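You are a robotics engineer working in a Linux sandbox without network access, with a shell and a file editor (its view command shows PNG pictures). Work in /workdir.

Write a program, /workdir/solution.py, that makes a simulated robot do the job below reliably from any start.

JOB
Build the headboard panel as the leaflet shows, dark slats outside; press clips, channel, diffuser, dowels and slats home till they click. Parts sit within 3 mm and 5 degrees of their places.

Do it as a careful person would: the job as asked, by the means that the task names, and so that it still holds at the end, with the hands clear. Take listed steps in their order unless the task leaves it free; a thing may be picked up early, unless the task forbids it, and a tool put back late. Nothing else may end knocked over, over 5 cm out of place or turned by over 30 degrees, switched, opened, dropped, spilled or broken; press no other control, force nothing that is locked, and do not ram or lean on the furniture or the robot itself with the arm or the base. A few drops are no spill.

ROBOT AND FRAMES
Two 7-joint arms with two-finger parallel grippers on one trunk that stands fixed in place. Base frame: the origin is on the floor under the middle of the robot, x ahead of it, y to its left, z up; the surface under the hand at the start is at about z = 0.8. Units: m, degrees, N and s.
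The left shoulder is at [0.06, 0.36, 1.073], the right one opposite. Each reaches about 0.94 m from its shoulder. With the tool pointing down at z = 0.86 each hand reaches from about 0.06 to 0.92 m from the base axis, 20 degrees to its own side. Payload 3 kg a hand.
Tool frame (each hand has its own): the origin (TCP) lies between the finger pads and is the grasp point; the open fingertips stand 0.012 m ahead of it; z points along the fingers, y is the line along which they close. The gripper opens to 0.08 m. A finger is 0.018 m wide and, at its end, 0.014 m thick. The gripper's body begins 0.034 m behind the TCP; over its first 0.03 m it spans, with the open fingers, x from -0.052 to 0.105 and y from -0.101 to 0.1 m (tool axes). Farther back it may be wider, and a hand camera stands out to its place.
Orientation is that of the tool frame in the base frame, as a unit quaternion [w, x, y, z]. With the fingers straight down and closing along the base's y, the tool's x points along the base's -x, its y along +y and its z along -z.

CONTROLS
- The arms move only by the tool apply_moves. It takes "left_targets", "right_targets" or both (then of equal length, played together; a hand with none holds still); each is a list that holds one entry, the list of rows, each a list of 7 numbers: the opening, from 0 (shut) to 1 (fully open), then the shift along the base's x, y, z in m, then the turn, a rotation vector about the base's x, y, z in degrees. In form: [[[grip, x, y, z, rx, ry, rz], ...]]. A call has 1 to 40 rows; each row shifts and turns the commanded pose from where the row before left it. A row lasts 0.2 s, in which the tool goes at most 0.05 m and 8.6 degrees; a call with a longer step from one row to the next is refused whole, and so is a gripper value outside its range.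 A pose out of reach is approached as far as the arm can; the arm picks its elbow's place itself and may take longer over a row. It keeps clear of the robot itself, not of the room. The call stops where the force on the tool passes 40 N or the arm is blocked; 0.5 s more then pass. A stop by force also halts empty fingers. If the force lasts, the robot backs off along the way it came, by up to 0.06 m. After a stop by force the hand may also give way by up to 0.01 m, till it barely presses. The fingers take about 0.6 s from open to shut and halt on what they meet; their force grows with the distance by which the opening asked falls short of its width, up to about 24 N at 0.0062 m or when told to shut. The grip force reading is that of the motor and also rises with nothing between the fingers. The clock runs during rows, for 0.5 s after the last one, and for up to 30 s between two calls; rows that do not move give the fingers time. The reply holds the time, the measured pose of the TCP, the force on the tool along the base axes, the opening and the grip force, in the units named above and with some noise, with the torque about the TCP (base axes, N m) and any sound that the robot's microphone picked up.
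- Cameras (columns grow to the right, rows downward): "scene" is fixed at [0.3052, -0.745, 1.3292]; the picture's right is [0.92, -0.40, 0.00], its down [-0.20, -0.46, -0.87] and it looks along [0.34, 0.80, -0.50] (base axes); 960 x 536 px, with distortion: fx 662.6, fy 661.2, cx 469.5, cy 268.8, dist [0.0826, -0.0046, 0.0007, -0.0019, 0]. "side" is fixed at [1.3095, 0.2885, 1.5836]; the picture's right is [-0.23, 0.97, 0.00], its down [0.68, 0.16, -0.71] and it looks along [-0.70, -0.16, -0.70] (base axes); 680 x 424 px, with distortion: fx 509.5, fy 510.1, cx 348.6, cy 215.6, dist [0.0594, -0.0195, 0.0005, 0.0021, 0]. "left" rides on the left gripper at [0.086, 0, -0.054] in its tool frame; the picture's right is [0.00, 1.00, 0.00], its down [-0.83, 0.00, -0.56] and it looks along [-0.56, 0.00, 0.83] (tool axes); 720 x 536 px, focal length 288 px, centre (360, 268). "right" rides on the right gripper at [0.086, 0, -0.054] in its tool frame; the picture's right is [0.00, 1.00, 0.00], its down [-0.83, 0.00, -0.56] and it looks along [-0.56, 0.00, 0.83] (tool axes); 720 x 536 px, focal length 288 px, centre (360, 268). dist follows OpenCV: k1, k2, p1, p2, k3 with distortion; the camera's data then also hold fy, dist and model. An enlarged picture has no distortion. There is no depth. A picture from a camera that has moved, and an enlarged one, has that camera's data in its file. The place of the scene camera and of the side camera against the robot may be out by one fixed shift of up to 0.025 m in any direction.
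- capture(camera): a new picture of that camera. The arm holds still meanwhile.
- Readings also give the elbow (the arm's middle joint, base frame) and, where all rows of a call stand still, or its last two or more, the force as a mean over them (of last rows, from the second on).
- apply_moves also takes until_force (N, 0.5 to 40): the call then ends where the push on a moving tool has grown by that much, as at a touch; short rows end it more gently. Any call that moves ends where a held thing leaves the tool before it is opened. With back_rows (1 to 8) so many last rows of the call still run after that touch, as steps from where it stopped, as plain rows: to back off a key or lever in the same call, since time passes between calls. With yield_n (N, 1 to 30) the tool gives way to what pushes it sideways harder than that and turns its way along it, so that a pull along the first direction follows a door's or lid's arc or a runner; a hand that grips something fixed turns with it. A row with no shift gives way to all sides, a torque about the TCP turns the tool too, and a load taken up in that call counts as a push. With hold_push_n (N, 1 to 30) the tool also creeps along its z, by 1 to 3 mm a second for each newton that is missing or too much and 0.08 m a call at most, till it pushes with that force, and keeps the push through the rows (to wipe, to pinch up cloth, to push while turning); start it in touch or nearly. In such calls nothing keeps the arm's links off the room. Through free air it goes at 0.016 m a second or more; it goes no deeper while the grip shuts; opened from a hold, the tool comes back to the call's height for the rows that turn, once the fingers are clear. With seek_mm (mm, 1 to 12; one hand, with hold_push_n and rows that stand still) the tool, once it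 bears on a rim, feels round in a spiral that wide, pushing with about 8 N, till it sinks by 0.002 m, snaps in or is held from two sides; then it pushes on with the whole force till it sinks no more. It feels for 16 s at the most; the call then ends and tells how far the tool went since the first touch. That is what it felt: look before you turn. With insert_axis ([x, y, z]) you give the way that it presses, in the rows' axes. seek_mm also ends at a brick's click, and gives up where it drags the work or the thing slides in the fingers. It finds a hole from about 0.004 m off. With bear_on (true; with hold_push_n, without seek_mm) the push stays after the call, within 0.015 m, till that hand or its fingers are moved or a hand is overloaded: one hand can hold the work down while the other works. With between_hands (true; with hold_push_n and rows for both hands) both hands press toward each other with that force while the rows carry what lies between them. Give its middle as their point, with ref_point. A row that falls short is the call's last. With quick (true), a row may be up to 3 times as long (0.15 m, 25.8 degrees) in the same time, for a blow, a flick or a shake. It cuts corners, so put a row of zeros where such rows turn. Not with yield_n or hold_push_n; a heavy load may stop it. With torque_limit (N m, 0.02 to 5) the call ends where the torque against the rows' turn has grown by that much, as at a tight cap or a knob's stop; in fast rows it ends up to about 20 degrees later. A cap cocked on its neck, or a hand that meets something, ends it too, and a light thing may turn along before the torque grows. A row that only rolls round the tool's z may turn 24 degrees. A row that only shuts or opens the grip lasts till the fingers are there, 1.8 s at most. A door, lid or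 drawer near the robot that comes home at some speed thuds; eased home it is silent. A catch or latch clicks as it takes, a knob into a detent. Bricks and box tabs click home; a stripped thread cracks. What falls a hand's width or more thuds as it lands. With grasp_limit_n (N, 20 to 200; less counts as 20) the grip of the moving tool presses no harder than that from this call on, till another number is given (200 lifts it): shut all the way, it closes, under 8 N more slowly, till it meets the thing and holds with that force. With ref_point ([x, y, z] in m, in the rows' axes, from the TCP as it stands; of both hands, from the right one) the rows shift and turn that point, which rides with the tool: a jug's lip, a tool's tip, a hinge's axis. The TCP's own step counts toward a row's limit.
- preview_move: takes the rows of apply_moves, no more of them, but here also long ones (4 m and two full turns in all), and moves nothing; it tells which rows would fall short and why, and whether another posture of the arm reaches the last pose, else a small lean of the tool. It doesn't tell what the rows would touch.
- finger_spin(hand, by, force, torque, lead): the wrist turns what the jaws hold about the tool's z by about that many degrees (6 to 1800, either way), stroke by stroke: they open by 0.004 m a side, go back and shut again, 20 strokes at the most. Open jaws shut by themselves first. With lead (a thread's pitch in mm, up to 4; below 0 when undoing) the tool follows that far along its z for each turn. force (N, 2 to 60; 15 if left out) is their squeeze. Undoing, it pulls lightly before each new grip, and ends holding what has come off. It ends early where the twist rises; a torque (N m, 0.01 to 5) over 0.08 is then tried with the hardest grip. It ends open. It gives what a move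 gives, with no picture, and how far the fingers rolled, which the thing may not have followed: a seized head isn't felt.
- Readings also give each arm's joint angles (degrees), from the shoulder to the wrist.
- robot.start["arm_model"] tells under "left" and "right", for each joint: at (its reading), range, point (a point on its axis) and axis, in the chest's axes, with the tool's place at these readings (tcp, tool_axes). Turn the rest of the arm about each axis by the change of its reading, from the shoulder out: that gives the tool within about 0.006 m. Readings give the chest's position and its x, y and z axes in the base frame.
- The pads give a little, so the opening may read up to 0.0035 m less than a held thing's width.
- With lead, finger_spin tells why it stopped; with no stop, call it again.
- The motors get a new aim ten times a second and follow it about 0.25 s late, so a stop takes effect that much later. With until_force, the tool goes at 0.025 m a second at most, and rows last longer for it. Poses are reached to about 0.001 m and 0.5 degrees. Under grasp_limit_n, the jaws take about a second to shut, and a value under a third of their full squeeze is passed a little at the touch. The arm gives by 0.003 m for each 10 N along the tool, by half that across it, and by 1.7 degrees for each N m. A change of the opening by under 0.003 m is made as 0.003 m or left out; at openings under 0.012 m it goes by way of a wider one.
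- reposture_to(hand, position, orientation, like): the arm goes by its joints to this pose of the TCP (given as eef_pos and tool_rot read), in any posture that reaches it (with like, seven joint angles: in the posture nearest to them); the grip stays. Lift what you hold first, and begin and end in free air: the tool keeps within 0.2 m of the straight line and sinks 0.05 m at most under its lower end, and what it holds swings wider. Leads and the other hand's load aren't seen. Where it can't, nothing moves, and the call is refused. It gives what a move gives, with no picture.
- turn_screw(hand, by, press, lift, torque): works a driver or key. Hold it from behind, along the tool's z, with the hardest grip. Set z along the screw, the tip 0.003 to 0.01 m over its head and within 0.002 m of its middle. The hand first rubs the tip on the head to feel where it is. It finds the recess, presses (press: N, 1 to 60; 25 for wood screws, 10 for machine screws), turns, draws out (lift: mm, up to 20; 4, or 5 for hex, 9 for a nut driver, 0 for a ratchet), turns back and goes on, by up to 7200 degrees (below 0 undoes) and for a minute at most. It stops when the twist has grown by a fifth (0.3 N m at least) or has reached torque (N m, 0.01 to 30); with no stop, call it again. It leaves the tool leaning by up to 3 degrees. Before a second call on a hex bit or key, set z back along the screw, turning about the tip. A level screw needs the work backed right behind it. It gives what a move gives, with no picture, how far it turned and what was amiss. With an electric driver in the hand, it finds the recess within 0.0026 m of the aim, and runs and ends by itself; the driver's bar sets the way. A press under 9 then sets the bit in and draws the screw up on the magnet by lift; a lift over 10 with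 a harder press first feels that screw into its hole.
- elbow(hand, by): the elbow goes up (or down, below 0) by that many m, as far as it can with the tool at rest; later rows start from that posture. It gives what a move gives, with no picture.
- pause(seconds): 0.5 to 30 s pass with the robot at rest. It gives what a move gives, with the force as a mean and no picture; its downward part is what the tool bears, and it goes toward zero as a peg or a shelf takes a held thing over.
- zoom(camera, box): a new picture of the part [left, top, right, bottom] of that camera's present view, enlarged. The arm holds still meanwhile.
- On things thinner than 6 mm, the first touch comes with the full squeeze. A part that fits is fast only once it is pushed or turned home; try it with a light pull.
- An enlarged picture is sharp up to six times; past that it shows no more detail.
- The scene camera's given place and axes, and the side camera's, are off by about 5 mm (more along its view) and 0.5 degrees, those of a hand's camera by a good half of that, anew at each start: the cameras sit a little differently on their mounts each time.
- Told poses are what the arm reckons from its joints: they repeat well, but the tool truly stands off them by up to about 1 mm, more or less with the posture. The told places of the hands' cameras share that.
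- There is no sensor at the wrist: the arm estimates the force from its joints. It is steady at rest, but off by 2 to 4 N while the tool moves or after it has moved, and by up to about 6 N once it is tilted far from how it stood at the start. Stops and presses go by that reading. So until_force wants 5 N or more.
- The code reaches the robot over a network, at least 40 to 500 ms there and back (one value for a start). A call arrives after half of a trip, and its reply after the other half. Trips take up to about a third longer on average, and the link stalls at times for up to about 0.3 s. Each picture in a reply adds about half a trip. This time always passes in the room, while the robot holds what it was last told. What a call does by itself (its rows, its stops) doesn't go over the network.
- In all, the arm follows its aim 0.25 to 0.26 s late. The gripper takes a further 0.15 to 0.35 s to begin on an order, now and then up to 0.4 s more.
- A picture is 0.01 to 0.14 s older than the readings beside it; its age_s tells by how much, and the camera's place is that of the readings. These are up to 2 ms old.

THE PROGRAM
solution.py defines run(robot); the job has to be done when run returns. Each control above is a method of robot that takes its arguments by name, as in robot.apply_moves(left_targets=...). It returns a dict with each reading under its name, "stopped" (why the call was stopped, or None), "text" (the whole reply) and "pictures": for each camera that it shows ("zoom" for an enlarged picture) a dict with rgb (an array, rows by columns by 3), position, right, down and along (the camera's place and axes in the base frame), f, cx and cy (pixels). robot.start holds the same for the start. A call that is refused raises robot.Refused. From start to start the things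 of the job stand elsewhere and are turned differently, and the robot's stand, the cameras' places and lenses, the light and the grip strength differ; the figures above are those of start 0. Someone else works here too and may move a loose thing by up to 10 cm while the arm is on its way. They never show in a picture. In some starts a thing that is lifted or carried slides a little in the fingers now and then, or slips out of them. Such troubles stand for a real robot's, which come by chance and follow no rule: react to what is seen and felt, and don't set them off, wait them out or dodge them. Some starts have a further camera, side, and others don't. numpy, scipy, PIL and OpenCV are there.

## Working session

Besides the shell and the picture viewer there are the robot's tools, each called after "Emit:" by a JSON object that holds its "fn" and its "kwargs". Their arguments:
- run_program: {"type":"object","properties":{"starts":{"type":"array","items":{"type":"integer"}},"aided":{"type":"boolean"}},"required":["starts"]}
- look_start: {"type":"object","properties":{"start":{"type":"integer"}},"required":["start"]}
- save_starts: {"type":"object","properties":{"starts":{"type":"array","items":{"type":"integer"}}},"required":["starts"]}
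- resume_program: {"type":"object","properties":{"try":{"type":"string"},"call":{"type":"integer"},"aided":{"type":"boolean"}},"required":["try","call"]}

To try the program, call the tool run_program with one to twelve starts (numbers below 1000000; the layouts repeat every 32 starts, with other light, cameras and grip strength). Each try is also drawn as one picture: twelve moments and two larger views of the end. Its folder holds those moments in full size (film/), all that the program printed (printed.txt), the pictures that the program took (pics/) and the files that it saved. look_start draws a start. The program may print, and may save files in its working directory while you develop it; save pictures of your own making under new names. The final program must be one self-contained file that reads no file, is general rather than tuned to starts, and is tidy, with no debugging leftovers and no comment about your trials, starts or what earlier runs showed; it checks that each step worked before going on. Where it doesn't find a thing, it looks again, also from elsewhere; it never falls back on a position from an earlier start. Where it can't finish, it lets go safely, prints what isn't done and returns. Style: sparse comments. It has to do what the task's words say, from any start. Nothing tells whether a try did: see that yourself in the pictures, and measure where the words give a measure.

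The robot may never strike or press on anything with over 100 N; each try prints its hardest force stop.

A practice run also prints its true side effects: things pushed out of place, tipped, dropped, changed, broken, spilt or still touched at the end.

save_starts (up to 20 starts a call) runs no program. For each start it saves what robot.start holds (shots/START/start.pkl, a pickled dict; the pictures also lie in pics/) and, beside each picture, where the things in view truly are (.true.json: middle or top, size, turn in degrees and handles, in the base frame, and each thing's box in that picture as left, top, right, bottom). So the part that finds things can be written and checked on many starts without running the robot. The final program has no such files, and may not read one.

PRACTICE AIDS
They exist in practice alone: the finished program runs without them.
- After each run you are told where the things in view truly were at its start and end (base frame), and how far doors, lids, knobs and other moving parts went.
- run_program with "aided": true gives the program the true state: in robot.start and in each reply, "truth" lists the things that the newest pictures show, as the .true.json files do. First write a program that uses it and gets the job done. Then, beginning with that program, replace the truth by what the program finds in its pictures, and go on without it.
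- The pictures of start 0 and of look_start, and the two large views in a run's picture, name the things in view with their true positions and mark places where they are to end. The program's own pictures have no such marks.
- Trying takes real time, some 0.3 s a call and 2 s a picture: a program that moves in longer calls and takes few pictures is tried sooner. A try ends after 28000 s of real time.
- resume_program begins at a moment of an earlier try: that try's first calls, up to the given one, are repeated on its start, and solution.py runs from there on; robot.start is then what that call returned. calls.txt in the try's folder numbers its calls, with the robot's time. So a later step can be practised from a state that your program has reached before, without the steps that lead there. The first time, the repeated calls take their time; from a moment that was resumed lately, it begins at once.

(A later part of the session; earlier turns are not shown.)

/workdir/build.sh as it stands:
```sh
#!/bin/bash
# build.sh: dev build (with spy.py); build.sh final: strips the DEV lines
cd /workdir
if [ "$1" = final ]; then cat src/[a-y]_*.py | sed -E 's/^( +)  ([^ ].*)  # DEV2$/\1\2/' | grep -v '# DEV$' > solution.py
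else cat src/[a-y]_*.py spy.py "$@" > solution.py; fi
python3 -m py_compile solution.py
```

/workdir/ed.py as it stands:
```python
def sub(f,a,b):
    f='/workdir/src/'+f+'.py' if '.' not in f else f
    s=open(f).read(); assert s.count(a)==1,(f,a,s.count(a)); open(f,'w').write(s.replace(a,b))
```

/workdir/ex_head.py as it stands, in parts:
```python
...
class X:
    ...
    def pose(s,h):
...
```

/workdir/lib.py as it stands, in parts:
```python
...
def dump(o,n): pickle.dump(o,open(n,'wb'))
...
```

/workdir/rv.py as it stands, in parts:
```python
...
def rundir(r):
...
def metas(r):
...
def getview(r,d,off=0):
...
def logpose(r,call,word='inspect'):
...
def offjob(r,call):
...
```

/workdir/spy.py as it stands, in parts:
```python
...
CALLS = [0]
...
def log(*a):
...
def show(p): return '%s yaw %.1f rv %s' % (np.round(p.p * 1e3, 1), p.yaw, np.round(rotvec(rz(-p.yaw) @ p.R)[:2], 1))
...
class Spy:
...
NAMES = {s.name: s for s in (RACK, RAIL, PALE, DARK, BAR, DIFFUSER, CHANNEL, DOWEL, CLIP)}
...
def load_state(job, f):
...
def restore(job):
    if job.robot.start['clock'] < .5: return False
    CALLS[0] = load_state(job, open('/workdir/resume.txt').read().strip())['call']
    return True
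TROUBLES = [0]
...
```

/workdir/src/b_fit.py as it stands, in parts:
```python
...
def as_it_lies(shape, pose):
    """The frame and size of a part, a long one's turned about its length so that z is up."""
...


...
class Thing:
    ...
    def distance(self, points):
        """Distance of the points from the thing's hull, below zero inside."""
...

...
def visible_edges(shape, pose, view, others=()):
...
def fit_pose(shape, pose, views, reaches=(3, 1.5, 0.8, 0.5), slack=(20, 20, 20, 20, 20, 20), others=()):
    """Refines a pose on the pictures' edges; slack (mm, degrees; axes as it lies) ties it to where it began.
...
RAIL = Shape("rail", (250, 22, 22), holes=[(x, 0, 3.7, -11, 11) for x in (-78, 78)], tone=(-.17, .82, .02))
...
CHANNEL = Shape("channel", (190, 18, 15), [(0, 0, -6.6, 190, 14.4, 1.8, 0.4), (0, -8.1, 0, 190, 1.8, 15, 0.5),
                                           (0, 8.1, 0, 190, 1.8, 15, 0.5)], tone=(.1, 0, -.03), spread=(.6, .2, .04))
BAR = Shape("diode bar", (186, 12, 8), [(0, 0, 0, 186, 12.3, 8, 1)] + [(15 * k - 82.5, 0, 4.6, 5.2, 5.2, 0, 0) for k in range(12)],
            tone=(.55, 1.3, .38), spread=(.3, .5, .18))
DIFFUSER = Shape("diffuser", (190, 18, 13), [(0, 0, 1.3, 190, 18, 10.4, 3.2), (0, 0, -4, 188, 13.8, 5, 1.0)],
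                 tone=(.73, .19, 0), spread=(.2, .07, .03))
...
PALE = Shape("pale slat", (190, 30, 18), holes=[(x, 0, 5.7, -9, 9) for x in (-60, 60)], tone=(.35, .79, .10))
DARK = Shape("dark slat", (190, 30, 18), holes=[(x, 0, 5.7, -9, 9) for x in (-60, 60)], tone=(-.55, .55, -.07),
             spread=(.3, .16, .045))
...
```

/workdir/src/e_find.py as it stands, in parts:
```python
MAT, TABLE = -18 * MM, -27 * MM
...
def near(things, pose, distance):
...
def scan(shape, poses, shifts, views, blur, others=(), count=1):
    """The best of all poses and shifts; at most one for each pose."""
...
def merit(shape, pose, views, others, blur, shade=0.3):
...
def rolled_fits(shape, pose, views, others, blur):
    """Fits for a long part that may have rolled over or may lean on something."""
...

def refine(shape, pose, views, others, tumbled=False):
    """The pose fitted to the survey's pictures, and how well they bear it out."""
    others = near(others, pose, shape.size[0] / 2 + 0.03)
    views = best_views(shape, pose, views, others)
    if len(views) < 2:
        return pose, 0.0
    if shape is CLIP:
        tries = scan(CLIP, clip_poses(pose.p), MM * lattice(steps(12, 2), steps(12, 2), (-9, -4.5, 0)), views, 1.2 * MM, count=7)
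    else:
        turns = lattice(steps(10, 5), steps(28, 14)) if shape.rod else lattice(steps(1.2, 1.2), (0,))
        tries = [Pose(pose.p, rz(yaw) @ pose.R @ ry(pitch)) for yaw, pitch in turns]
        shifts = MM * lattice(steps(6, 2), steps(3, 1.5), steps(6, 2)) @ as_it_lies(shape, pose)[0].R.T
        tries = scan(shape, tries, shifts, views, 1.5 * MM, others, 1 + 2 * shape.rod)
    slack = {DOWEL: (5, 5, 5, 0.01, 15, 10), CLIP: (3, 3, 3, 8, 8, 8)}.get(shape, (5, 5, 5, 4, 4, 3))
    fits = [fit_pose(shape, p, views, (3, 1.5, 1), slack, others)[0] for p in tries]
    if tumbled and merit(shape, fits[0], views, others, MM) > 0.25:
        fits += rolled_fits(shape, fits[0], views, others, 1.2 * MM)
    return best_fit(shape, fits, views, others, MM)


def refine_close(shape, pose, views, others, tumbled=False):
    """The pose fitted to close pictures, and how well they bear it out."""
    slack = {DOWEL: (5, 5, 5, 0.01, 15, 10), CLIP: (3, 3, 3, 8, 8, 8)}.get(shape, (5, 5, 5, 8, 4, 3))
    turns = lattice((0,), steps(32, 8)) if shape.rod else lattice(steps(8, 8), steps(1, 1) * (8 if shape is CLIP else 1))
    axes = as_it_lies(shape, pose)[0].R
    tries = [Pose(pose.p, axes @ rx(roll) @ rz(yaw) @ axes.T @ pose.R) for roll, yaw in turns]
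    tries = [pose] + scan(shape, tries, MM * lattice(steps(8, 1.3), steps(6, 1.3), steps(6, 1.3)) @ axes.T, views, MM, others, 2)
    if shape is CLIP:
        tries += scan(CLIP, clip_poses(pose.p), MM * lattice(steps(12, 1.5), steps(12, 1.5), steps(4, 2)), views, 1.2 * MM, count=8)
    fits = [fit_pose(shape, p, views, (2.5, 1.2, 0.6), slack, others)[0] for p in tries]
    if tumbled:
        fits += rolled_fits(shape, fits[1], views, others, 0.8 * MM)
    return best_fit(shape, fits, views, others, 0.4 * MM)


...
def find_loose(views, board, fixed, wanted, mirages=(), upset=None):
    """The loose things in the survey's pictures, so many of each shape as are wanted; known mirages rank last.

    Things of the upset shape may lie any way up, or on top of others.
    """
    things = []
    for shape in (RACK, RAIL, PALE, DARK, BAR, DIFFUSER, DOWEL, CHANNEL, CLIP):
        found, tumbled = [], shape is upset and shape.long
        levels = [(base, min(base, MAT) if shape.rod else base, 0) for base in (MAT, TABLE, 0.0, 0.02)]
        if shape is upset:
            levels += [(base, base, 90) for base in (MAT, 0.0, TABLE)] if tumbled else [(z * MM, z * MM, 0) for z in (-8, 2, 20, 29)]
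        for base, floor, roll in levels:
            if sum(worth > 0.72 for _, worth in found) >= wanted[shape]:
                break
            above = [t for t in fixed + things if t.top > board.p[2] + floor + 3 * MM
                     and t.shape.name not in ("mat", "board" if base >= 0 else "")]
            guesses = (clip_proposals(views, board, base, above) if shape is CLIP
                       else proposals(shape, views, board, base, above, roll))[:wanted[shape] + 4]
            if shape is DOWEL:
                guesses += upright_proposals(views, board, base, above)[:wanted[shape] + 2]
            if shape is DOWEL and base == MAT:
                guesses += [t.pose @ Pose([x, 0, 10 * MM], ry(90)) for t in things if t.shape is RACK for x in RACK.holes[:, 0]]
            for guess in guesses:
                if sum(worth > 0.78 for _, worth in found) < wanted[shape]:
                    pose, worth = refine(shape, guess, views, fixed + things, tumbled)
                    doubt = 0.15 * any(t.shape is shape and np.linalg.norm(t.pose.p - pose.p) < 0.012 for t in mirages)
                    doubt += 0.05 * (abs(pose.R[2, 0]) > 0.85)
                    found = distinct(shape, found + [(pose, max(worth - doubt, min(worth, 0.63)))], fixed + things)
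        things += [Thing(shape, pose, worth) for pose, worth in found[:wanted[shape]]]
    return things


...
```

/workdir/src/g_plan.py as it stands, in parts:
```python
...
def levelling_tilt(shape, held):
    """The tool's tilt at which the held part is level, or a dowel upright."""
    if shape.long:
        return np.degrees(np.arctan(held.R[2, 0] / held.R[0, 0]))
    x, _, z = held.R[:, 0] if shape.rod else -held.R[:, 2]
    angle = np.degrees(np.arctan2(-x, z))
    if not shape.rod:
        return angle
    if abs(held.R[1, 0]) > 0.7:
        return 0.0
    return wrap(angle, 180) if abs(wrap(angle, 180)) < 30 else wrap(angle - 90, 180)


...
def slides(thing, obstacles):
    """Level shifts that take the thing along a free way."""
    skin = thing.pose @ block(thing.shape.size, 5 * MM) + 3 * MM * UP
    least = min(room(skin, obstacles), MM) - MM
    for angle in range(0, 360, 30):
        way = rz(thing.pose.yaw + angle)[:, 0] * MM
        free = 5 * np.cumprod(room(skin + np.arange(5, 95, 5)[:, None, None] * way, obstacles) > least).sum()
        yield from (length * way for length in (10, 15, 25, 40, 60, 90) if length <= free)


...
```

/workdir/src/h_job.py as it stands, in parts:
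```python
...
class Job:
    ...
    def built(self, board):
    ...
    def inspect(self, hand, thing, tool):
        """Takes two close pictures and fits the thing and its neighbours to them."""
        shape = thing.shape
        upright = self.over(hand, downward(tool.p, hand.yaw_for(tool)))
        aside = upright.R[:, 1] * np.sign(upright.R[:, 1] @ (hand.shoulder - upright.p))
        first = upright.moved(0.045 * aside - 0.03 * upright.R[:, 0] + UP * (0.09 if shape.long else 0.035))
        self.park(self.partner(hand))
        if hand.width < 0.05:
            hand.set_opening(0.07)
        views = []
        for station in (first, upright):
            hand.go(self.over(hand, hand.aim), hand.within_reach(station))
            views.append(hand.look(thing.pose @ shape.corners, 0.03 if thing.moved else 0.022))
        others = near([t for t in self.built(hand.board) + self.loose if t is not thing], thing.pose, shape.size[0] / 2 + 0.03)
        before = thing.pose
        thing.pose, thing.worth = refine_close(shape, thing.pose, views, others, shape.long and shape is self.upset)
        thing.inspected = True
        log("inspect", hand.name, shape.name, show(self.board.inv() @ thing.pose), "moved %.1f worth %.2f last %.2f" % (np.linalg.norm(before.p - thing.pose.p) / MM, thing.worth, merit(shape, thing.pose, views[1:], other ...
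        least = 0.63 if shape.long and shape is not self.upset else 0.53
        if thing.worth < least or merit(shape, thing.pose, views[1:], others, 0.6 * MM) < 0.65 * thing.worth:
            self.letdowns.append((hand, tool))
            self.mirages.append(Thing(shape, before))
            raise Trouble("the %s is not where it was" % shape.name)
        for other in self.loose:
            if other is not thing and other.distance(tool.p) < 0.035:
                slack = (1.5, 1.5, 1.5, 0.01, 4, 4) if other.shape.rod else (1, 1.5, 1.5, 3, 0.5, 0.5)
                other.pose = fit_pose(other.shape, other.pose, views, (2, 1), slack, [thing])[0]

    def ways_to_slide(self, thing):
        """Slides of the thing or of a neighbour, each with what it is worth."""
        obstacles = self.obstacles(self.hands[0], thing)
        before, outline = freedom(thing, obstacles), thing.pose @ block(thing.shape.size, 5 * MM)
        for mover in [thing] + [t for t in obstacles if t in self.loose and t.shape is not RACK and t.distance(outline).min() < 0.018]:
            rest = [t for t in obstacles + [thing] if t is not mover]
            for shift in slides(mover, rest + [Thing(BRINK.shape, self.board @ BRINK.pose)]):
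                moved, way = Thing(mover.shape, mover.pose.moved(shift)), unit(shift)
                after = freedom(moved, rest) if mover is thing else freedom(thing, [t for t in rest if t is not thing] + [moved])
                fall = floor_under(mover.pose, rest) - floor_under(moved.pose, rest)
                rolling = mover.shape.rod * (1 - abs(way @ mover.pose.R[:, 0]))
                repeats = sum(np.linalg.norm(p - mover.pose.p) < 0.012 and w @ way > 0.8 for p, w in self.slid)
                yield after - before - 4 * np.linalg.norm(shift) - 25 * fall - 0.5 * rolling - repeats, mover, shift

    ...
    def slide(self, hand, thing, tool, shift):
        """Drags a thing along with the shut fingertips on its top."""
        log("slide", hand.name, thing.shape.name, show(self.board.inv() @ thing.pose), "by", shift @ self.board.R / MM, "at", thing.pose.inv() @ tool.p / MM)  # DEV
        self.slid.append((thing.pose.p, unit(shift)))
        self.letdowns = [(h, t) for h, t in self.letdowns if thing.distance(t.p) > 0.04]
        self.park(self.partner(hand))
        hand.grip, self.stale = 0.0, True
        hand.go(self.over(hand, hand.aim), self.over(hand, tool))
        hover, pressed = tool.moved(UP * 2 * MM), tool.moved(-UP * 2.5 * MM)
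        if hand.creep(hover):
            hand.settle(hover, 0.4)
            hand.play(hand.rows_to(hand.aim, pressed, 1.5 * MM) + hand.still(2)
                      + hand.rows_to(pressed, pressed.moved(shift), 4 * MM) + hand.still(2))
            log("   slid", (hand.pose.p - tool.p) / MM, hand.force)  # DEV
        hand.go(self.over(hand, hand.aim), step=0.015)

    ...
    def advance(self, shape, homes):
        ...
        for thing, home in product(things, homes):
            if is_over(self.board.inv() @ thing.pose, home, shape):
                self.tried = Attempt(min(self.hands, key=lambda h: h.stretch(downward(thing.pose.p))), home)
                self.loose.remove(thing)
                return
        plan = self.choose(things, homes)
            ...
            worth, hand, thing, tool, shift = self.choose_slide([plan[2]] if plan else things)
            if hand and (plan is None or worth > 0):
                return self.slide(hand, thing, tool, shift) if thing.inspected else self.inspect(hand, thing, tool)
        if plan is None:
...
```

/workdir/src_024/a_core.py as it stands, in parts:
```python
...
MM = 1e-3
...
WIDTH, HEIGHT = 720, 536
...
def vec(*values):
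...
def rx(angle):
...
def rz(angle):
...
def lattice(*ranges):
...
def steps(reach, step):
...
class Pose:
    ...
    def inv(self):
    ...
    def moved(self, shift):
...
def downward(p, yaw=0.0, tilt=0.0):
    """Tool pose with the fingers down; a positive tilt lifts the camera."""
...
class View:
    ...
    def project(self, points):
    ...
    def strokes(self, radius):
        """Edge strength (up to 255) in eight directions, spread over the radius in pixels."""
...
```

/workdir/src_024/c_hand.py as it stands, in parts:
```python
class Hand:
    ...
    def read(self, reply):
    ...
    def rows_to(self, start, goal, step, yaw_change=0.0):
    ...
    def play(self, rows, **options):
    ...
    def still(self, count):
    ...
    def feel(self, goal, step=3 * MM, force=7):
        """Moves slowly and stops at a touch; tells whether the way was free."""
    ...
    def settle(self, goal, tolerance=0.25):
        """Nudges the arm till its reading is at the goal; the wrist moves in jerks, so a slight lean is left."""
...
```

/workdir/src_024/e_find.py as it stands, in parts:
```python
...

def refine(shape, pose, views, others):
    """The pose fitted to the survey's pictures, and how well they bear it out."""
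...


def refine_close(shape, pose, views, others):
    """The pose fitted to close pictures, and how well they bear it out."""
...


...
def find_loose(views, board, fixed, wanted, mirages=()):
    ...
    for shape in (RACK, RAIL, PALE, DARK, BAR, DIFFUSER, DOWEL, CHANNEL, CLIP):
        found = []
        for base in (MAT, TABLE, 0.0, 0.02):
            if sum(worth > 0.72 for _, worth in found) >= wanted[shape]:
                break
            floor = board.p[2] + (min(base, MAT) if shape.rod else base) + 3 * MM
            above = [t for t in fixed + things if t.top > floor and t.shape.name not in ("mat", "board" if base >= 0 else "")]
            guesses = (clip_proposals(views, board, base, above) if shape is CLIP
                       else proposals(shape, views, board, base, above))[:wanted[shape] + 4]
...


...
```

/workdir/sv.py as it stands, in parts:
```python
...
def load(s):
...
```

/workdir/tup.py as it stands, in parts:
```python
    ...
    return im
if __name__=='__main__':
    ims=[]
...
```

View /workdir/m.png

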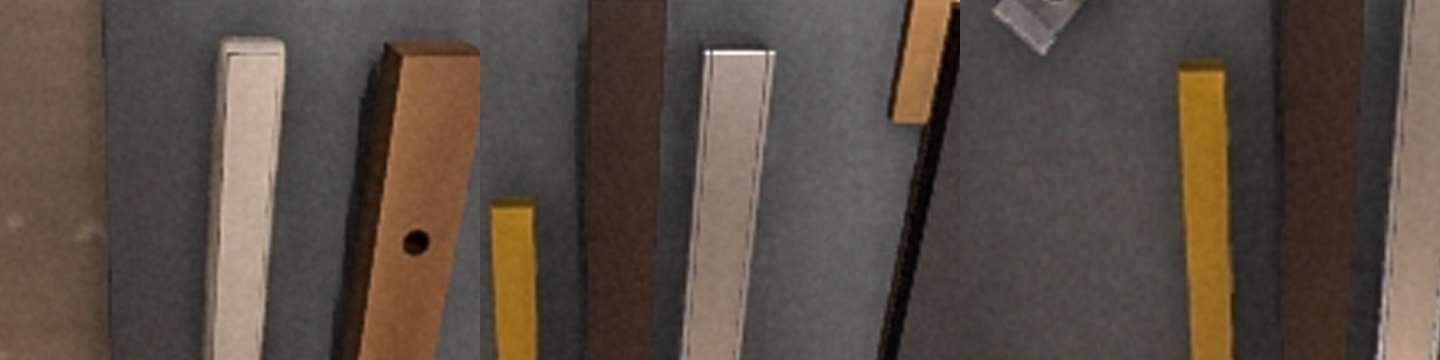

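```bash
cd /workdir && cat > /tmp/e4.py <<'EOF'
from ed import sub
sub('e_find','''def refine(shape, pose, views, others, tumbled=False):''','''def refine(shape, pose, views, others):''')
sub('e_find','''    if tumbled and merit(shape, fits[0], views, others, MM) > 0.25:''','''    if shape.long and pose.R[2, 2] < 0.9 and merit(shape, fits[0], views, others, MM) > 0.25:''')
sub('e_find','''def refine_close(shape, pose, views, others, tumbled=False):''','''def refine_close(shape, pose, views, others):''')
sub('e_find','''    if tumbled:
        fits += rolled_fits''','''    if shape.long:
        fits += rolled_fits''')
sub('e_find','''    Things of the upset shape may lie any way up, or on top of others.
''','''    What is missing or may have been upset is also sought on its side, or on top of other things.
''')
sub('e_find','''        found, tumbled = [], shape is upset and shape.long
        levels = [(base, min(base, MAT) if shape.rod else base, 0) for base in (MAT, TABLE, 0.0, 0.02)]
        if shape is upset:
            levels += [(base, base, 90) for base in (MAT, 0.0, TABLE)] if tumbled else [(z * MM, z * MM, 0) for z in (-8, 2, 20, 29)]
        for base, floor, roll in levels:
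            if sum(worth > 0.72 for _, worth in found) >= wanted[shape]:
                break
''','''        found = []
        usual = [(base, min(base, MAT) if shape.rod else base, 0) for base in (MAT, TABLE, 0.0, 0.02)]
        odd = [(base, base, 90) for base in (MAT, 0.0, TABLE)] if shape.long else [(z, z, 0) for z in MM * vec(-8, 2, 20, 29)]
        for k, (base, floor, roll) in enumerate(usual + odd):
            if sum(worth > (0.72 if k < len(usual) or shape is upset else 0) for _, worth in found) >= wanted[shape]:
                break
''')
sub('e_find','''fixed + things, tumbled)''','''fixed + things)''')
sub('h_job','''views, others, shape.long and shape is self.upset)''','''views, others)''')
sub('h_job','''        least = 0.63 if shape.long and shape is not self.upset else 0.53
        if thing.worth < least or''','''        if thing.worth < (0.6 if shape.long else 0.53) or''')
sub('h_job','''            hand.play(hand.rows_to(hand.aim, pressed, 1.5 * MM) + hand.still(2)
                      + hand.rows_to(pressed, pressed.moved(shift), 4 * MM) + hand.still(2))
''','''            hand.play(hand.rows_to(hand.aim, pressed, 1.5 * MM) + hand.still(2))
            hand.feel(hand.aim.moved(shift), 4 * MM, 14)
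''')
sub('h_job','''            hand.settle(hover, 0.4)
''','''            hand.settle(hover, 0.6)
''')
sub('h_job','''4 * np.linalg.norm(shift) - 25''','''4 * abs(shift @ way - 0.03) - 25''')
sub('h_job','''(plan is None or worth > 0)''','''(plan is None or worth > -0.6)''')
sub('g_plan','''(10, 15, 25, 40, 60, 90)''','''(15, 25, 40, 60, 90)''')
sub('spy.py','''    CALLS[0] = load_state(job, open('/workdir/resume.txt').read().strip())['call']
''','''    words = open('/workdir/resume.txt').read().split()
    CALLS[0] = load_state(job, words[0])['call']; job.stale = 'stale' in words
''')
EOF
python3 /tmp/e4.py && ./build.sh && cat > tins.py <<'EOF'
# tins.py RUNS... : redo every close look at a long part; upright merit against the best rolled one
from rv import *
import re,time
for r in sys.argv[1:]:
    out=''
    M=metas(r); sts=[int(f[-8:-4]) for f in sorted(glob.glob(rundir(r)+'/state_*.pkl'))]
    for l in open(rundir(r)+'/log.txt'):
        m=re.match(r' *(\d+) inspect (\w+) ([a-z ]+) \[',l)
        if not m or not NAMES[m[3]].long: continue
        c=int(m[1]); sh=NAMES[m[3]]; job=offjob(r,max(s for s in sts if s<c)); h=[h for h in job.hands if h.name==m[2]][0]
        V=[getview(r,d) for d in [d for d in M if d['call']<=c][-2:]]
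        p=job.board@logpose(r,c); th=min((t for t in job.loose if t.shape is sh),key=lambda t:np.linalg.norm(t.pose.p-p.p))
        others=near([t for t in job.built(h.board)+job.loose if t is not th],p,sh.size[0]/2+.03)
        t=time.time(); fits=rolled_fits(sh,p,V,others,.8*MM)
        ms=[(merit(sh,f,V,others,.4*MM),np.degrees(np.arctan2(*f.R[2,1:]))) for f in fits]
        b=max([x for x in ms if abs(x[1])>26]+[(0,0)])
        out+=' %s %.2f/%.2f@%.0f'%(sh.name[:4],merit(sh,p,V,others,.4*MM),*b)
    print(r[-8:],out,'%.1fs'%(time.time()-t),flush=True)
EOF
(python3 tins.py runs/024_start160 runs/024_start162 runs/024_start166 runs/024_start167 runs/024_start170 runs/021_start70 runs/021_start72 > /tmp/o1 2>&1 &
python3 tins.py runs/022_start{100,101,102,105,107,108,128} > /tmp/o2 2>&1; wait); cat /tmp/o1 /tmp/o2
```

```text
start160  rail 0.92/0.88@97 rail 0.93/0.90@98 rail 0.92/0.92@82 chan 0.84/0.86@-81 diod 0.90/0.92@-179 diff 0.91/0.86@29 pale 0.94/0.65@91 pale 0.94/0.68@91 dark 0.91/0.66@88 dark 0.91/0.67@93 0.4s
start162  rail 0.93/0.89@92 rail 0.93/0.85@79 chan 0.85/0.88@95 diod 0.93/0.91@-179 diff 0.92/0.87@28 pale 0.95/0.62@92 pale 0.92/0.61@82 dark 0.92/0.58@83 dark 0.91/0.61@83 0.3s
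start166  rail 0.93/0.86@91 rail 0.92/0.91@80 chan 0.86/0.88@99 diod 0.92/0.95@-178 diff 0.94/0.86@27 pale 0.94/0.59@84 pale 0.92/0.61@84 dark 0.92/0.67@98 dark 0.92/0.66@93 0.4s
start167  rail 0.94/0.86@90 rail 0.93/0.82@90 chan 0.81/0.84@176 diod 0.90/0.92@-177 diff 0.91/0.79@35 pale 0.95/0.57@82 pale 0.95/0.58@84 dark 0.92/0.58@91 dark 0.91/0.54@74 0.4s
start170  rail 0.94/0.91@97 rail 0.94/0.91@96 chan 0.83/0.86@-85 diod 0.93/0.95@-178 diff 0.90/0.85@29 pale 0.95/0.61@83 pale 0.95/0.64@83 dark 0.93/0.65@90 dark 0.93/0.67@93 0.4s
_start70  rail 0.94/0.90@84 rail 0.92/0.92@95 chan 0.85/0.88@99 diod 0.92/0.92@178 diff 0.94/0.79@-175 diff 0.89/0.80@27 diff 0.92/0.83@31 diff 0.26/0.30@-99 0.4s
_start72  rail 0.94/0.89@80 rail 0.91/0.88@81 rail 0.92/0.83@97 chan 0.26/0.48@78 chan 0.83/0.83@77 diod 0.90/0.92@-179 diff 0.91/0.80@-172 pale 0.94/0.58@81 pale 0.94/0.67@99 dark 0.91/0.61@74 dark 0.92/0.62@84 0.4s
start100  rail 0.94/0.88@80 rail 0.38/0.43@90 rail 0.93/0.93@85 chan 0.87/0.88@-85 diod 0.92/0.90@-176 diff 0.93/0.83@-29 pale 0.94/0.60@83 pale 0.94/0.59@83 dark 0.93/0.65@91 dark 0.93/0.62@89 0.4s
start101  rail 0.93/0.85@90 rail 0.93/0.86@85 chan 0.82/0.88@97 diod 0.91/0.92@180 diff 0.90/0.86@30 pale 0.95/0.60@82 pale 0.94/0.61@92 dark 0.92/0.63@91 dark 0.92/0.62@92 0.4s
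start102  rail 0.93/0.86@99 rail 0.93/0.91@83 chan 0.83/0.84@-85 diod 0.88/0.91@-180 diff 0.91/0.83@-174 pale 0.95/0.65@91 pale 0.92/0.55@83 dark 0.93/0.62@91 dark 0.92/0.64@91 0.3s
start105  rail 0.93/0.85@78 rail 0.94/0.84@90 chan 0.80/0.85@-85 chan 0.81/0.90@90 chan 0.82/0.83@101 diod 0.81/0.79@-178 diff 0.93/0.86@30 pale 0.94/0.65@90 pale 0.94/0.61@91 dark 0.91/0.65@91 dark 0.87/0.58@90 0.4s
start107  rail 0.93/0.91@97 rail 0.93/0.92@98 chan 0.84/0.88@99 diod 0.92/0.93@179 diff 0.89/0.87@-175 pale 0.95/0.59@84 pale 0.93/0.56@89 dark 0.93/0.63@84 dark 0.93/0.67@89 0.3s
start108  rail 0.94/0.85@90 rail 0.93/0.91@96 chan 0.81/0.85@98 diod 0.92/0.91@178 diff 0.89/0.85@29 pale 0.95/0.62@91 pale 0.93/0.56@82 dark 0.92/0.63@92 dark 0.92/0.67@97 0.3s
start128  rail 0.93/0.88@96 rail 0.34/0.36@90 rail 0.92/0.91@97 rail 0.92/0.87@80 chan 0.84/0.86@100 diod 0.91/0.92@-179 diff 0.89/0.85@27 pale 0.95/0.60@84 pale 0.94/0.68@100 dark 0.91/0.64@89 dark 0.90/0.66@95 dark 0.93/0.62@90 dark 0.91/0.57@91 0.5s
```

```bash
cd /workdir && cat > ex10.py <<'EOF'


def run(robot):
    robot = Spy(robot); job = Job(robot); restore(job)
    P = lambda x, y, z, yaw, roll: job.board @ Pose(MM * vec(x, y, z), rz(yaw) @ rx(roll))
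    todo = [(BAR, P(25, -239.5, -14, 0, 180)), (CHANNEL, P(-16, -179.5, -10.5, 0, 180)), (DIFFUSER, P(-31, -391, -11.5, 0, 180)), (DARK, P(-30.7, -209.2, -3, 0, 90))]
    if 'side' in open('/workdir/resume.txt').read():
        todo = [(CHANNEL, P(0, -165, -9, 180, 90)), (DIFFUSER, P(-75, -30, 9, 90, 90)), (PALE, P(-29.6, -285.1, -3, 180, 90)), (RAIL, P(0, 0, 11, 90, 90))]
    job.loose = [t for t in job.loose if t.shape not in [s for s, _ in todo]] + [Thing(s, p) for s, p in todo]
    for thing in job.loose[-4:]:
        p0 = thing.pose
        for flip, off in ((0, .015), (180, .06), (0, -.06)):
            tool = downward(p0.p + rz(p0.yaw + flip)[:, 0] * -off, p0.yaw + flip)
            thing.pose = p0
            try: job.inspect(job.hands[0], thing, tool)
            except Trouble as t: log('T', t)
            log('truth', thing.shape.name, show(job.board.inv() @ p0))
EOF
./build.sh ex10.py && echo /workdir/runs/027_start166/state_0349.pkl > resume.txt
```

```text
(no output)
```

Emit:
{"fn": "resume_program", "kwargs": {"try": "027_start166", "call": 349}}

```text
start 166: the program ran to its end; ended at 927 s after 50 calls; force stops 1, the hardest at 40 N; side effects: none; picture: runs/028_start166/film.png
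truly, at the start (base frame, m): oak edge rail middle [0.69, -0.345, 0.82], turned 0.0 degrees; oak edge rail middle [0.69, -0.4, 0.82], turned 0.0 degrees; yellow diode bar middle [0.725, -0.237, 0.813], turned -90.0 degrees; steel channel clip middle [0.528, -0.174, 0.811], turned 101.0 degrees; steel channel clip middle [0.598, -0.28, 0.817], turned 138.0 degrees; aluminium light channel middle [0.725, -0.185, 0.816], turned -90.0 degrees; opal diffuser middle [0.725, -0.289, 0.815], turned -90.0 degrees; slat dowel middle [0.793, 0.403, 0.814], turned 2.0 degrees; slat dowel middle [0.539, 0.443, 0.805], turned 117.0 degrees; slat dowel middle [0.571, 0.427, 0.814], turned -154.0 degrees; slat dowel middle [0.605, 0.351, 0.814], turned -113.0 degrees; slat dowel middle [0.548, 0.122, 0.814], turned 156.0 degrees; slat dowel middle [0.544, 0.076, 0.814], turned -124.0 degrees; slat dowel middle [0.611, 0.219, 0.814], turned 61.0 degrees; slat dowel middle [0.525, 0.333, 0.805], turned 5.0 degrees; pale oak slat middle [0.685, 0.528, 0.809], turned 149.0 degrees
truly, at the end (base frame, m): oak edge rail middle [0.69, -0.345, 0.82], turned 0.0 degrees; oak edge rail middle [0.69, 0.01, 0.838], turned 90.0 degrees; yellow diode bar middle [0.715, -0.24, 0.813], turned 90.0 degrees; steel channel clip middle [0.528, -0.174, 0.811], turned 101.0 degrees; steel channel clip middle [0.602, -0.276, 0.817], turned 137.0 degrees; aluminium light channel middle [0.674, -0.18, 0.816], turned 89.0 degrees; opal diffuser middle [0.659, -0.392, 0.815], turned 90.0 degrees; slat dowel middle [0.793, 0.403, 0.814], turned 2.0 degrees; slat dowel middle [0.539, 0.443, 0.805], turned 117.0 degrees; slat dowel middle [0.613, 0.463, 0.805], turned -148.0 degrees; slat dowel middle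 [0.605, 0.351, 0.814], turned -113.0 degrees; slat dowel middle [0.548, 0.122, 0.814], turned 156.0 degrees; slat dowel middle [0.544, 0.076, 0.814], turned -124.0 degrees; slat dowel middle [0.611, 0.219, 0.814], turned 61.0 degrees; slat dowel middle [0.525, 0.333, 0.805], turned 5.0 degrees; pale oak slat middle [0.685, 0.528, 0.809], turned 149.0 degrees
```

```bash
cd /workdir && cp runs/024_start160/state_0074.pkl /tmp/s.pkl && python3 - <<'EOF'
import pickle
S=pickle.load(open('/tmp/s.pkl','rb')); S['call']=378; pickle.dump(S,open('/workdir/runs/026_start160/state_0378.pkl','wb'))
EOF
echo /workdir/runs/026_start160/state_0378.pkl side > resume.txt; cut -c1-150 runs/028_start166/log.txt
```

```text
 353 inspect right diode bar [  25.2 -238.2  -14.5] yaw -0.1 rv [-180.    0.] moved 1.4 worth 0.88 last 0.94
 353 truth diode bar [  25.  -239.5  -14. ] yaw -0.0 rv [180.   0.]
 357 inspect right diode bar [  24.9 -238.4  -14.5] yaw -0.1 rv [180.   0.] moved 1.2 worth 0.84 last 0.93
 357 truth diode bar [  25.  -239.5  -14. ] yaw -0.0 rv [180.   0.]
 362 inspect right diode bar [  24.9 -238.2  -14.5] yaw -0.2 rv [-180.   -0.] moved 1.4 worth 0.86 last 0.85
 362 truth diode bar [  25.  -239.5  -14. ] yaw -0.0 rv [180.   0.]
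 366 inspect right channel [ -16.2 -178.9  -10.9] yaw -0.4 rv [-78.7   0.4] moved 0.8 worth 0.84 last 0.94
 366 truth channel [ -16.  -179.5  -10.5] yaw -0.0 rv [180.   0.]
 370 inspect right channel [ -16.1 -180.6  -11.8] yaw -0.4 rv [-90.9  -0.2] moved 1.7 worth 0.80 last 0.91
 370 truth channel [ -16.  -179.5  -10.5] yaw -0.0 rv [180.   0.]
 374 inspect right channel [ -16.5 -179.1  -11. ] yaw -0.5 rv [-180.    0.] moved 0.8 worth 0.84 last 0.89
 374 truth channel [ -16.  -179.5  -10.5] yaw -0.0 rv [180.   0.]
 378 inspect right diffuser [ -30.9 -390.3  -12. ] yaw -0.1 rv [0. 0.] moved 0.9 worth 0.90 last 0.92
 378 truth diffuser [ -31.  -391.   -11.5] yaw -0.0 rv [180.   0.]
 382 inspect right diffuser [ -30.5 -390.7  -12. ] yaw 0.2 rv [-0.  0.] moved 0.8 worth 0.92 last 0.93
 382 truth diffuser [ -31.  -391.   -11.5] yaw -0.0 rv [180.   0.]
 386 inspect right diffuser [ -32.5 -390.3  -12. ] yaw -0.0 rv [ 0. -0.] moved 1.7 worth 0.88 last 0.86
 386 truth diffuser [ -31.  -391.   -11.5] yaw -0.0 rv [180.   0.]
 390 inspect right dark slat [ -30.3 -207.9   -3.5] yaw -0.1 rv [90.  0.] moved 0.8 worth 0.81 last 0.90
 390 truth dark slat [ -30.7 -208.    -2.8] yaw -0.1 rv [90.   0.4]
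 394 inspect right dark slat [ -30.2 -208.    -3.5] yaw -0.1 rv [90.  0.] moved 0.9 worth 0.48 last 0.62
 394 T the dark slat is not where it was
 394 truth dark slat [ -30.7 -208.    -2.8] yaw -0.1 rv [90.   0.4]
 399 inspect right dark slat [ -30.5 -208.1   -3.5] yaw 0.1 rv [90.  0.] moved 0.8 worth 0.81 last 0.82
 399 truth dark slat [ -30.7 -208.    -2.8] yaw -0.1 rv [90.   0.4]
```

Emit:
{"fn": "resume_program", "kwargs": {"try": "026_start160", "call": 378}}

```text
start 160: the program crashed; ended at 772 s after 17 calls; force stops 0; side effects: none; picture: runs/029_start160/film.png
truly, at the start (base frame, m): oak edge rail middle [0.69, -0.295, 0.82], turned 0.0 degrees; oak edge rail middle [0.69, -0.35, 0.82], turned 0.0 degrees; yellow diode bar middle [0.69, -0.189, 0.813], turned -96.0 degrees; steel channel clip middle [0.525, -0.082, 0.808], turned -97.0 degrees; steel channel clip middle [0.568, -0.179, 0.817], turned -54.0 degrees; aluminium light channel middle [0.725, -0.135, 0.816], turned -90.0 degrees; opal diffuser middle [0.725, -0.239, 0.815], turned -90.0 degrees; slat dowel middle [0.557, 0.525, 0.805], turned 105.0 degrees; slat dowel middle [0.785, 0.536, 0.805], turned 42.0 degrees; slat dowel middle [0.643, 0.421, 0.814], turned 80.0 degrees; slat dowel middle [0.668, 0.509, 0.805], turned 162.0 degrees; slat dowel middle [0.532, 0.24, 0.811], turned 143.0 degrees; slat dowel middle [0.548, 0.301, 0.814], turned 14.0 degrees; slat dowel middle [0.601, 0.325, 0.814], turned -22.0 degrees; slat dowel middle [0.526, 0.016, 0.805], turned 16.0 degrees; pale oak slat middle [0.766, 0.444, 0.818], turned 106.0 degrees
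truly, at the end (base frame, m): oak edge rail middle [0.69, -0.295, 0.82], turned 0.0 degrees; oak edge rail middle [0.691, 0.05, 0.838], turned 90.0 degrees; yellow diode bar middle [0.692, -0.17, 0.813], turned -102.0 degrees; steel channel clip middle [0.525, -0.082, 0.808], turned -97.0 degrees; steel channel clip middle [0.572, -0.176, 0.817], turned -54.0 degrees; aluminium light channel middle [0.69, -0.115, 0.818], turned 92.0 degrees; opal diffuser middle [0.614, 0.02, 0.836], turned 5.0 degrees; slat dowel middle [0.557, 0.525, 0.805], turned 105.0 degrees; slat dowel middle [0.785, 0.536, 0.805], turned 42.0 degrees; slat dowel middle [0.643, 0.421, 0.814], turned 80.0 degrees; slat dowel middle [0.66, 0.512, 0.805], turned 163.0 degrees; slat dowel middle [0.532, 0.24, 0.81], turned 150.0 degrees; slat dowel middle [0.548, 0.301, 0.814], turned 14.0 degrees; slat dowel middle [0.607, 0.336, 0.814], turned -22.0 degrees; slat dowel middle [0.526, 0.016, 0.805], turned 16.0 degrees; pale oak slat middle [0.766, 0.444, 0.818], turned 106.0 degrees
  r = _umath_linalg.det(a, signature=signature)
Traceback (most recent call last):
  File "solution.py", line 1961, in run
    try: job.inspect(job.hands[0], thing, tool)
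         ~~~~~~~~~~~^^^^^^^^^^^^^^^^^^^^^^^^^^^
  File "solution.py", line 1375, in inspect
    hand.go(self.over(hand, hand.aim), hand.within_reach(station))
    ~~~~~~~^^^^^^^^^^^^^^^^^^^^^^^^^^^^^^^^^^^^^^^^^^^^^^^^^^^^^^^
  File "solution.py", line 491, in go
    rows += self.rows_to(start, goal, step, change)
            ~~~~~~~~~~~~^^^^^^^^^^^^^^^^^^^^^^^^^^^
  File "solution.py", line 464, in rows_to
    swing = rotvec(goal.R @ (rz(yaw_change) @ start.R).T)
  File "solution.py", line 41, in rotvec
    return Rotation.from_matrix(R).as_rotvec(degrees=True)
           ~~~~~~~~~~~~~~~~~~~~^^^
  File "scipy/spatial/transform/_rotation.pyx", line 1159, in scipy.spatial.transform._rotation.Rotation.from_matrix
numpy.linalg.LinAlgError: SVD did not converge
```

```bash
cd /workdir && cut -c1-150 runs/029_start160/log.txt && cat > tins2.py <<'EOF'
# evidence of the four ways up, on every close look at a long part
from rv import *
import re,time
def edge_hits(shape,pose,views,blur,others):
    out=[];lw=[]
    for view in views:
        points, along = visible_edges(shape, pose, view, others)
        if len(points)<5: continue
        uv, depth = view.project(points)
        du, dv = (view.project(points + 0.1 * MM * along)[0] - uv).T
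        layer = np.round(np.arctan2(du, -dv) / (np.pi / 8)).astype(int) % 8
        u, v = np.round(uv).astype(int).T
        out.append(view.strokes(blur * view.f / np.median(depth))[layer, v.clip(0, HEIGHT - 1), u.clip(0, WIDTH - 1)]/255); lw.append(abs(along @ pose.R[:, 0]) > 0.999)
    return np.concatenate(out),np.concatenate(lw)
def cases(r):
    M=metas(r); sts=[int(f[-8:-4]) for f in sorted(glob.glob(rundir(r)+'/state_*.pkl'))]
    L=open(rundir(r)+'/log.txt').read()
    for l in L.split('\n'):
        m=re.match(r' *(\d+) inspect (\w+) ([a-z ]+) \[',l)
        if not m or not NAMES[m[3]].long: continue
        c=int(m[1]); sh=NAMES[m[3]]
        job=offjob(r,max(s for s in sts if s<c)) if sts else offjob(*{'028':('027_start166',349),'029':('026_start160',378)}[r[5:8]])
        h=[h for h in job.hands if h.name==m[2]][0]
        V=[getview(r,d) for d in [d for d in M if d['call']<=c][-2:]]
        p=job.board@logpose(r,c)
        if float(l.split('worth')[1].split()[0])<.45: continue
        others=near(job.built(h.board)+[t for t in job.loose if t.distance(p.p)>.015],p,sh.size[0]/2+.03)
        yield c,sh,p,V,others
if __name__=='__main__':
  for r in sys.argv[1:]:
    for c,sh,p,V,others in cases(r):
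        if sh in (PALE,DARK) and r[5:8]<'025': continue
        out=''
        for roll in (0,90,180,270)[:2 if sh.reversible else 4]:
            lying,size=as_it_lies(sh,p); q=Pose(p.p,lying.R@rx(roll)); q.p[2]+=(as_it_lies(sh,q)[1][2]-size[2])/2
            q=scan(sh,[q],MM*lattice(steps(2,1),steps(3,.5),(0,))@lying.R.T,V,.5*MM,others)[0]
            q=fit_pose(sh,q,V,(1.2,.6),(3,3,.03,.01,.01,3),others)[0]
            hit,lw=edge_hits(sh,q,V,.4*MM,others)
            out+=' | %3d m%.2f n%3d e%4.0f %4.0f'%(roll,merit(sh,q,V,others,.4*MM),len(hit),(hit[lw]-.6).sum(),(hit[~lw]-.6).sum())
        print(r[-3:],'%4d'%c,sh.name[:4],out,flush=True)
EOF
python3 tins2.py runs/028_start166 runs/029_start160 runs/024_start16{0,2,7} runs/021_start70 runs/022_start10{1,5}
```

```text
 382 inspect right channel [   0.  -164.9   -9.4] yaw 180.0 rv [-90.   0.] moved 0.4 worth 0.80 last 0.91
 382 truth channel [   0. -165.   -9.] yaw 180.0 rv [90. -0.]
 387 inspect right channel [   0.5 -164.7   -9.4] yaw -180.0 rv [90. -0.] moved 0.7 worth 0.82 last 0.93
 387 truth channel [   0. -165.   -9.] yaw 180.0 rv [90. -0.]
 391 inspect right channel [   0.1 -164.8   -9.4] yaw 180.0 rv [90.  0.] moved 0.4 worth 0.85 last 0.87
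 391 truth channel [   0. -165.   -9.] yaw 180.0 rv [90. -0.]
 395 inspect right diffuser [-76.2 -29.7   8.6] yaw 90.3 rv [90.  0.] moved 1.3 worth 0.82 last 0.84
 395 truth diffuser [-75. -30.   9.] yaw 90.0 rv [90.  0.]
166  353 diod  |   0 m0.37 n762 e -16 -138 |  90 m0.70 n761 e 112  -16 | 180 m0.92 n190 e  51   17 | 270 m0.79 n535 e  71   34
166  357 diod  |   0 m0.37 n729 e  -6 -151 |  90 m0.75 n776 e 112   14 | 180 m0.89 n201 e  50   16 | 270 m0.80 n548 e  62   50
166  362 diod  |   0 m0.34 n511 e -23  -94 |  90 m0.64 n494 e  70  -30 | 180 m0.89 n111 e  35    6 | 270 m0.73 n346 e  39   12
166  366 chan  |   0 m0.75 n362 e  84    0 |  90 m0.88 n368 e 100   19 | 180 m0.82 n342 e  82   12 | 270 m0.89 n304 e  81   19
166  370 chan  |   0 m0.78 n328 e  79    3 |  90 m0.83 n280 e  64   14 | 180 m0.79 n344 e  78    7 | 270 m0.86 n347 e  85   20
166  374 chan  |   0 m0.72 n212 e  59   -4 |  90 m0.82 n167 e  54    3 | 180 m0.87 n195 e  60    7 | 270 m0.80 n209 e  67    2
166  378 diff  |   0 m0.90 n166 e  39   16 |  90 m0.73 n203 e  46   -2 | 180 m0.91 n301 e  77   23 | 270 m0.72 n169 e  37   -3
166  382 diff  |   0 m0.91 n174 e  38   20 |  90 m0.74 n216 e  44   -0 | 180 m0.91 n311 e  77   26 | 270 m0.76 n179 e  34    3
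166  386 diff  |   0 m0.87 n 92 e  24    6 |  90 m0.70 n110 e  16    2 | 180 m0.87 n169 e  47    7 | 270 m0.61 n109 e  11   -1
166  390 dark  |   0 m0.54 n312 e  31  -41 |  90 m0.86 n258 e  40   31
166  394 dark  |   0 m0.22 n331 e  15  -61 |  90 m0.51 n288 e  46   38
166  399 dark  |   0 m0.45 n164 e  10  -24 |  90 m0.87 n141 e  29   13
160  382 chan  |   0 m0.69 n375 e  65   -6 |  90 m0.85 n381 e  99   17 | 180 m0.71 n355 e  66   -1 | 270 m0.86 n312 e  81   16
160  387 chan  |   0 m0.66 n399 e  66  -15 |  90 m0.86 n416 e  91   27 | 180 m0.65 n384 e  67  -17 | 270 m0.87 n351 e  75   28
160  391 chan  |   0 m0.60 n216 e  33   -7 |  90 m0.91 n219 e  67    8 | 180 m0.61 n204 e  26   -2 | 270 m0.88 n175 e  55    5
160  395 diff  |   0 m0.59 n163 e   7   -3 |  90 m0.89 n203 e  50   16 | 180 m0.66 n301 e  50   -7 | 270 m0.83 n170 e  42    7
160   78 rail  |   0 m0.92 n237 e  47   33 |  90 m0.83 n199 e  46   10
160  106 rail  |   0 m0.93 n237 e  46   35 |  90 m0.80 n197 e  44    6
160  122 rail  |   0 m0.93 n229 e  48   31 |  90 m0.87 n192 e  47   13
160  237 chan  |   0 m0.85 n375 e  88   20 |  90 m0.76 n312 e  79    0 | 180 m0.76 n355 e  87    0 | 270 m0.80 n381 e  99    7
160  267 diod  |   0 m0.90 n718 e 110  110 |  90 m0.71 n568 e  62   32 | 180 m0.91 n190 e  50   16 | 270 m0.55 n765 e 117  -19
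160  293 diff  |   0 m0.91 n163 e  40   16 |  90 m0.56 n197 e   9   -6 | 180 m0.89 n301 e  66   25 | 270 m0.64 n205 e  17   -2
162   78 rail  |   0 m0.93 n237 e  48   35 |  90 m0.87 n203 e  47   15
162  107 rail  |   0 m0.93 n237 e  48   35 |  90 m0.85 n197 e  46   12
162  199 chan  |   0 m0.85 n375 e  87   22 |  90 m0.73 n311 e  67   -1 | 180 m0.77 n355 e  88    2 | 270 m0.76 n410 e 106    1
162  225 diod  |   0 m0.93 n766 e 139  116 |  90 m0.57 n799 e 112  -13 | 180 m0.94 n190 e  51   19 | 270 m0.79 n539 e  72   50
162  251 diff  |   0 m0.92 n165 e  41   18 |  90 m0.64 n170 e  26   -7 | 180 m0.89 n301 e  65   24 | 270 m0.62 n209 e  12   -2
167   78 rail  |   0 m0.94 n241 e  50   36 |  90 m0.85 n200 e  48   12
167  106 rail  |   0 m0.93 n237 e  47   35 |  90 m0.82 n197 e  45    8
167  195 chan  |   0 m0.82 n375 e  86   14 |  90 m0.73 n381 e  88   -2 | 180 m0.77 n355 e  87    2 | 270 m0.75 n312 e  70    2
167  228 diod  |   0 m0.91 n718 e 113  109 |  90 m0.52 n765 e 117  -17 | 180 m0.91 n190 e  50   16 | 270 m0.80 n535 e  70   41
167  254 diff  |   0 m0.91 n163 e  40   16 |  90 m0.68 n170 e  22    0 | 180 m0.89 n301 e  67   24 | 270 m0.65 n206 e  23   -2
t70   78 rail  |   0 m0.94 n241 e  50   36 |  90 m0.85 n201 e  49   12
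t70  106 rail  |   0 m0.92 n264 e  54   36 |  90 m0.85 n224 e  52   14
t70  213 chan  |   0 m0.85 n375 e  85   22 |  90 m0.75 n312 e  63    5 | 180 m0.74 n356 e  83   -3 | 270 m0.80 n381 e  99    7
t70  240 diod  |   0 m0.92 n718 e 122  112 |  90 m0.37 n799 e 111  -19 | 180 m0.94 n190 e  52   18 | 270 m0.74 n537 e  71   52
101   78 rail  |   0 m0.93 n236 e  48   35 |  90 m0.85 n196 e  46   12
101  106 rail  |   0 m0.93 n236 e  47   35 |  90 m0.83 n196 e  45   10
101  275 chan  |   0 m0.82 n375 e  90   12 |  90 m0.70 n312 e  73   -7 | 180 m0.73 n355 e  89   -6 | 270 m0.74 n381 e  97   -4
101  306 diod  |   0 m0.91 n718 e 117  111 |  90 m0.64 n761 e 118  -15 | 180 m0.92 n190 e  51   16 | 270 m0.80 n535 e  73   44
101  329 diff  |   0 m0.89 n163 e  41   14 |  90 m0.62 n170 e  18   -5 | 180 m0.89 n301 e  66   24 | 270 m0.62 n205 e  20   -5
105   78 rail  |   0 m0.93 n237 e  46   35 |  90 m0.81 n196 e  43    9
105  107 rail  |   0 m0.94 n237 e  47   36 |  90 m0.84 n197 e  45   11
105  197 chan  |   0 m0.80 n375 e  84   12 |  90 m0.76 n312 e  78    1 | 180 m0.72 n355 e  82   -5 | 270 m0.75 n381 e  97   -1
105  201 chan  |   0 m0.82 n399 e  84   18 |  90 m0.76 n504 e 116    5 | 180 m0.67 n384 e  82  -19 | 270 m0.75 n503 e 122   -1
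105  220 chan  |   0 m0.82 n375 e  77   18 |  90 m0.80 n311 e  71    9 | 180 m0.71 n355 e  75   -4 | 270 m0.73 n381 e  80    1
105  257 diod  |   0 m0.81 n718 e 103   98 |  90 m0.43 n765 e 118  -21 | 180 m0.85 n190 e  51   16 | 270 m0.68 n537 e  70   40
105  279 diff  |   0 m0.93 n164 e  41   18 |  90 m0.66 n170 e  20   -2 | 180 m0.90 n301 e  68   26 | 270 m0.63 n205 e  23   -5
```

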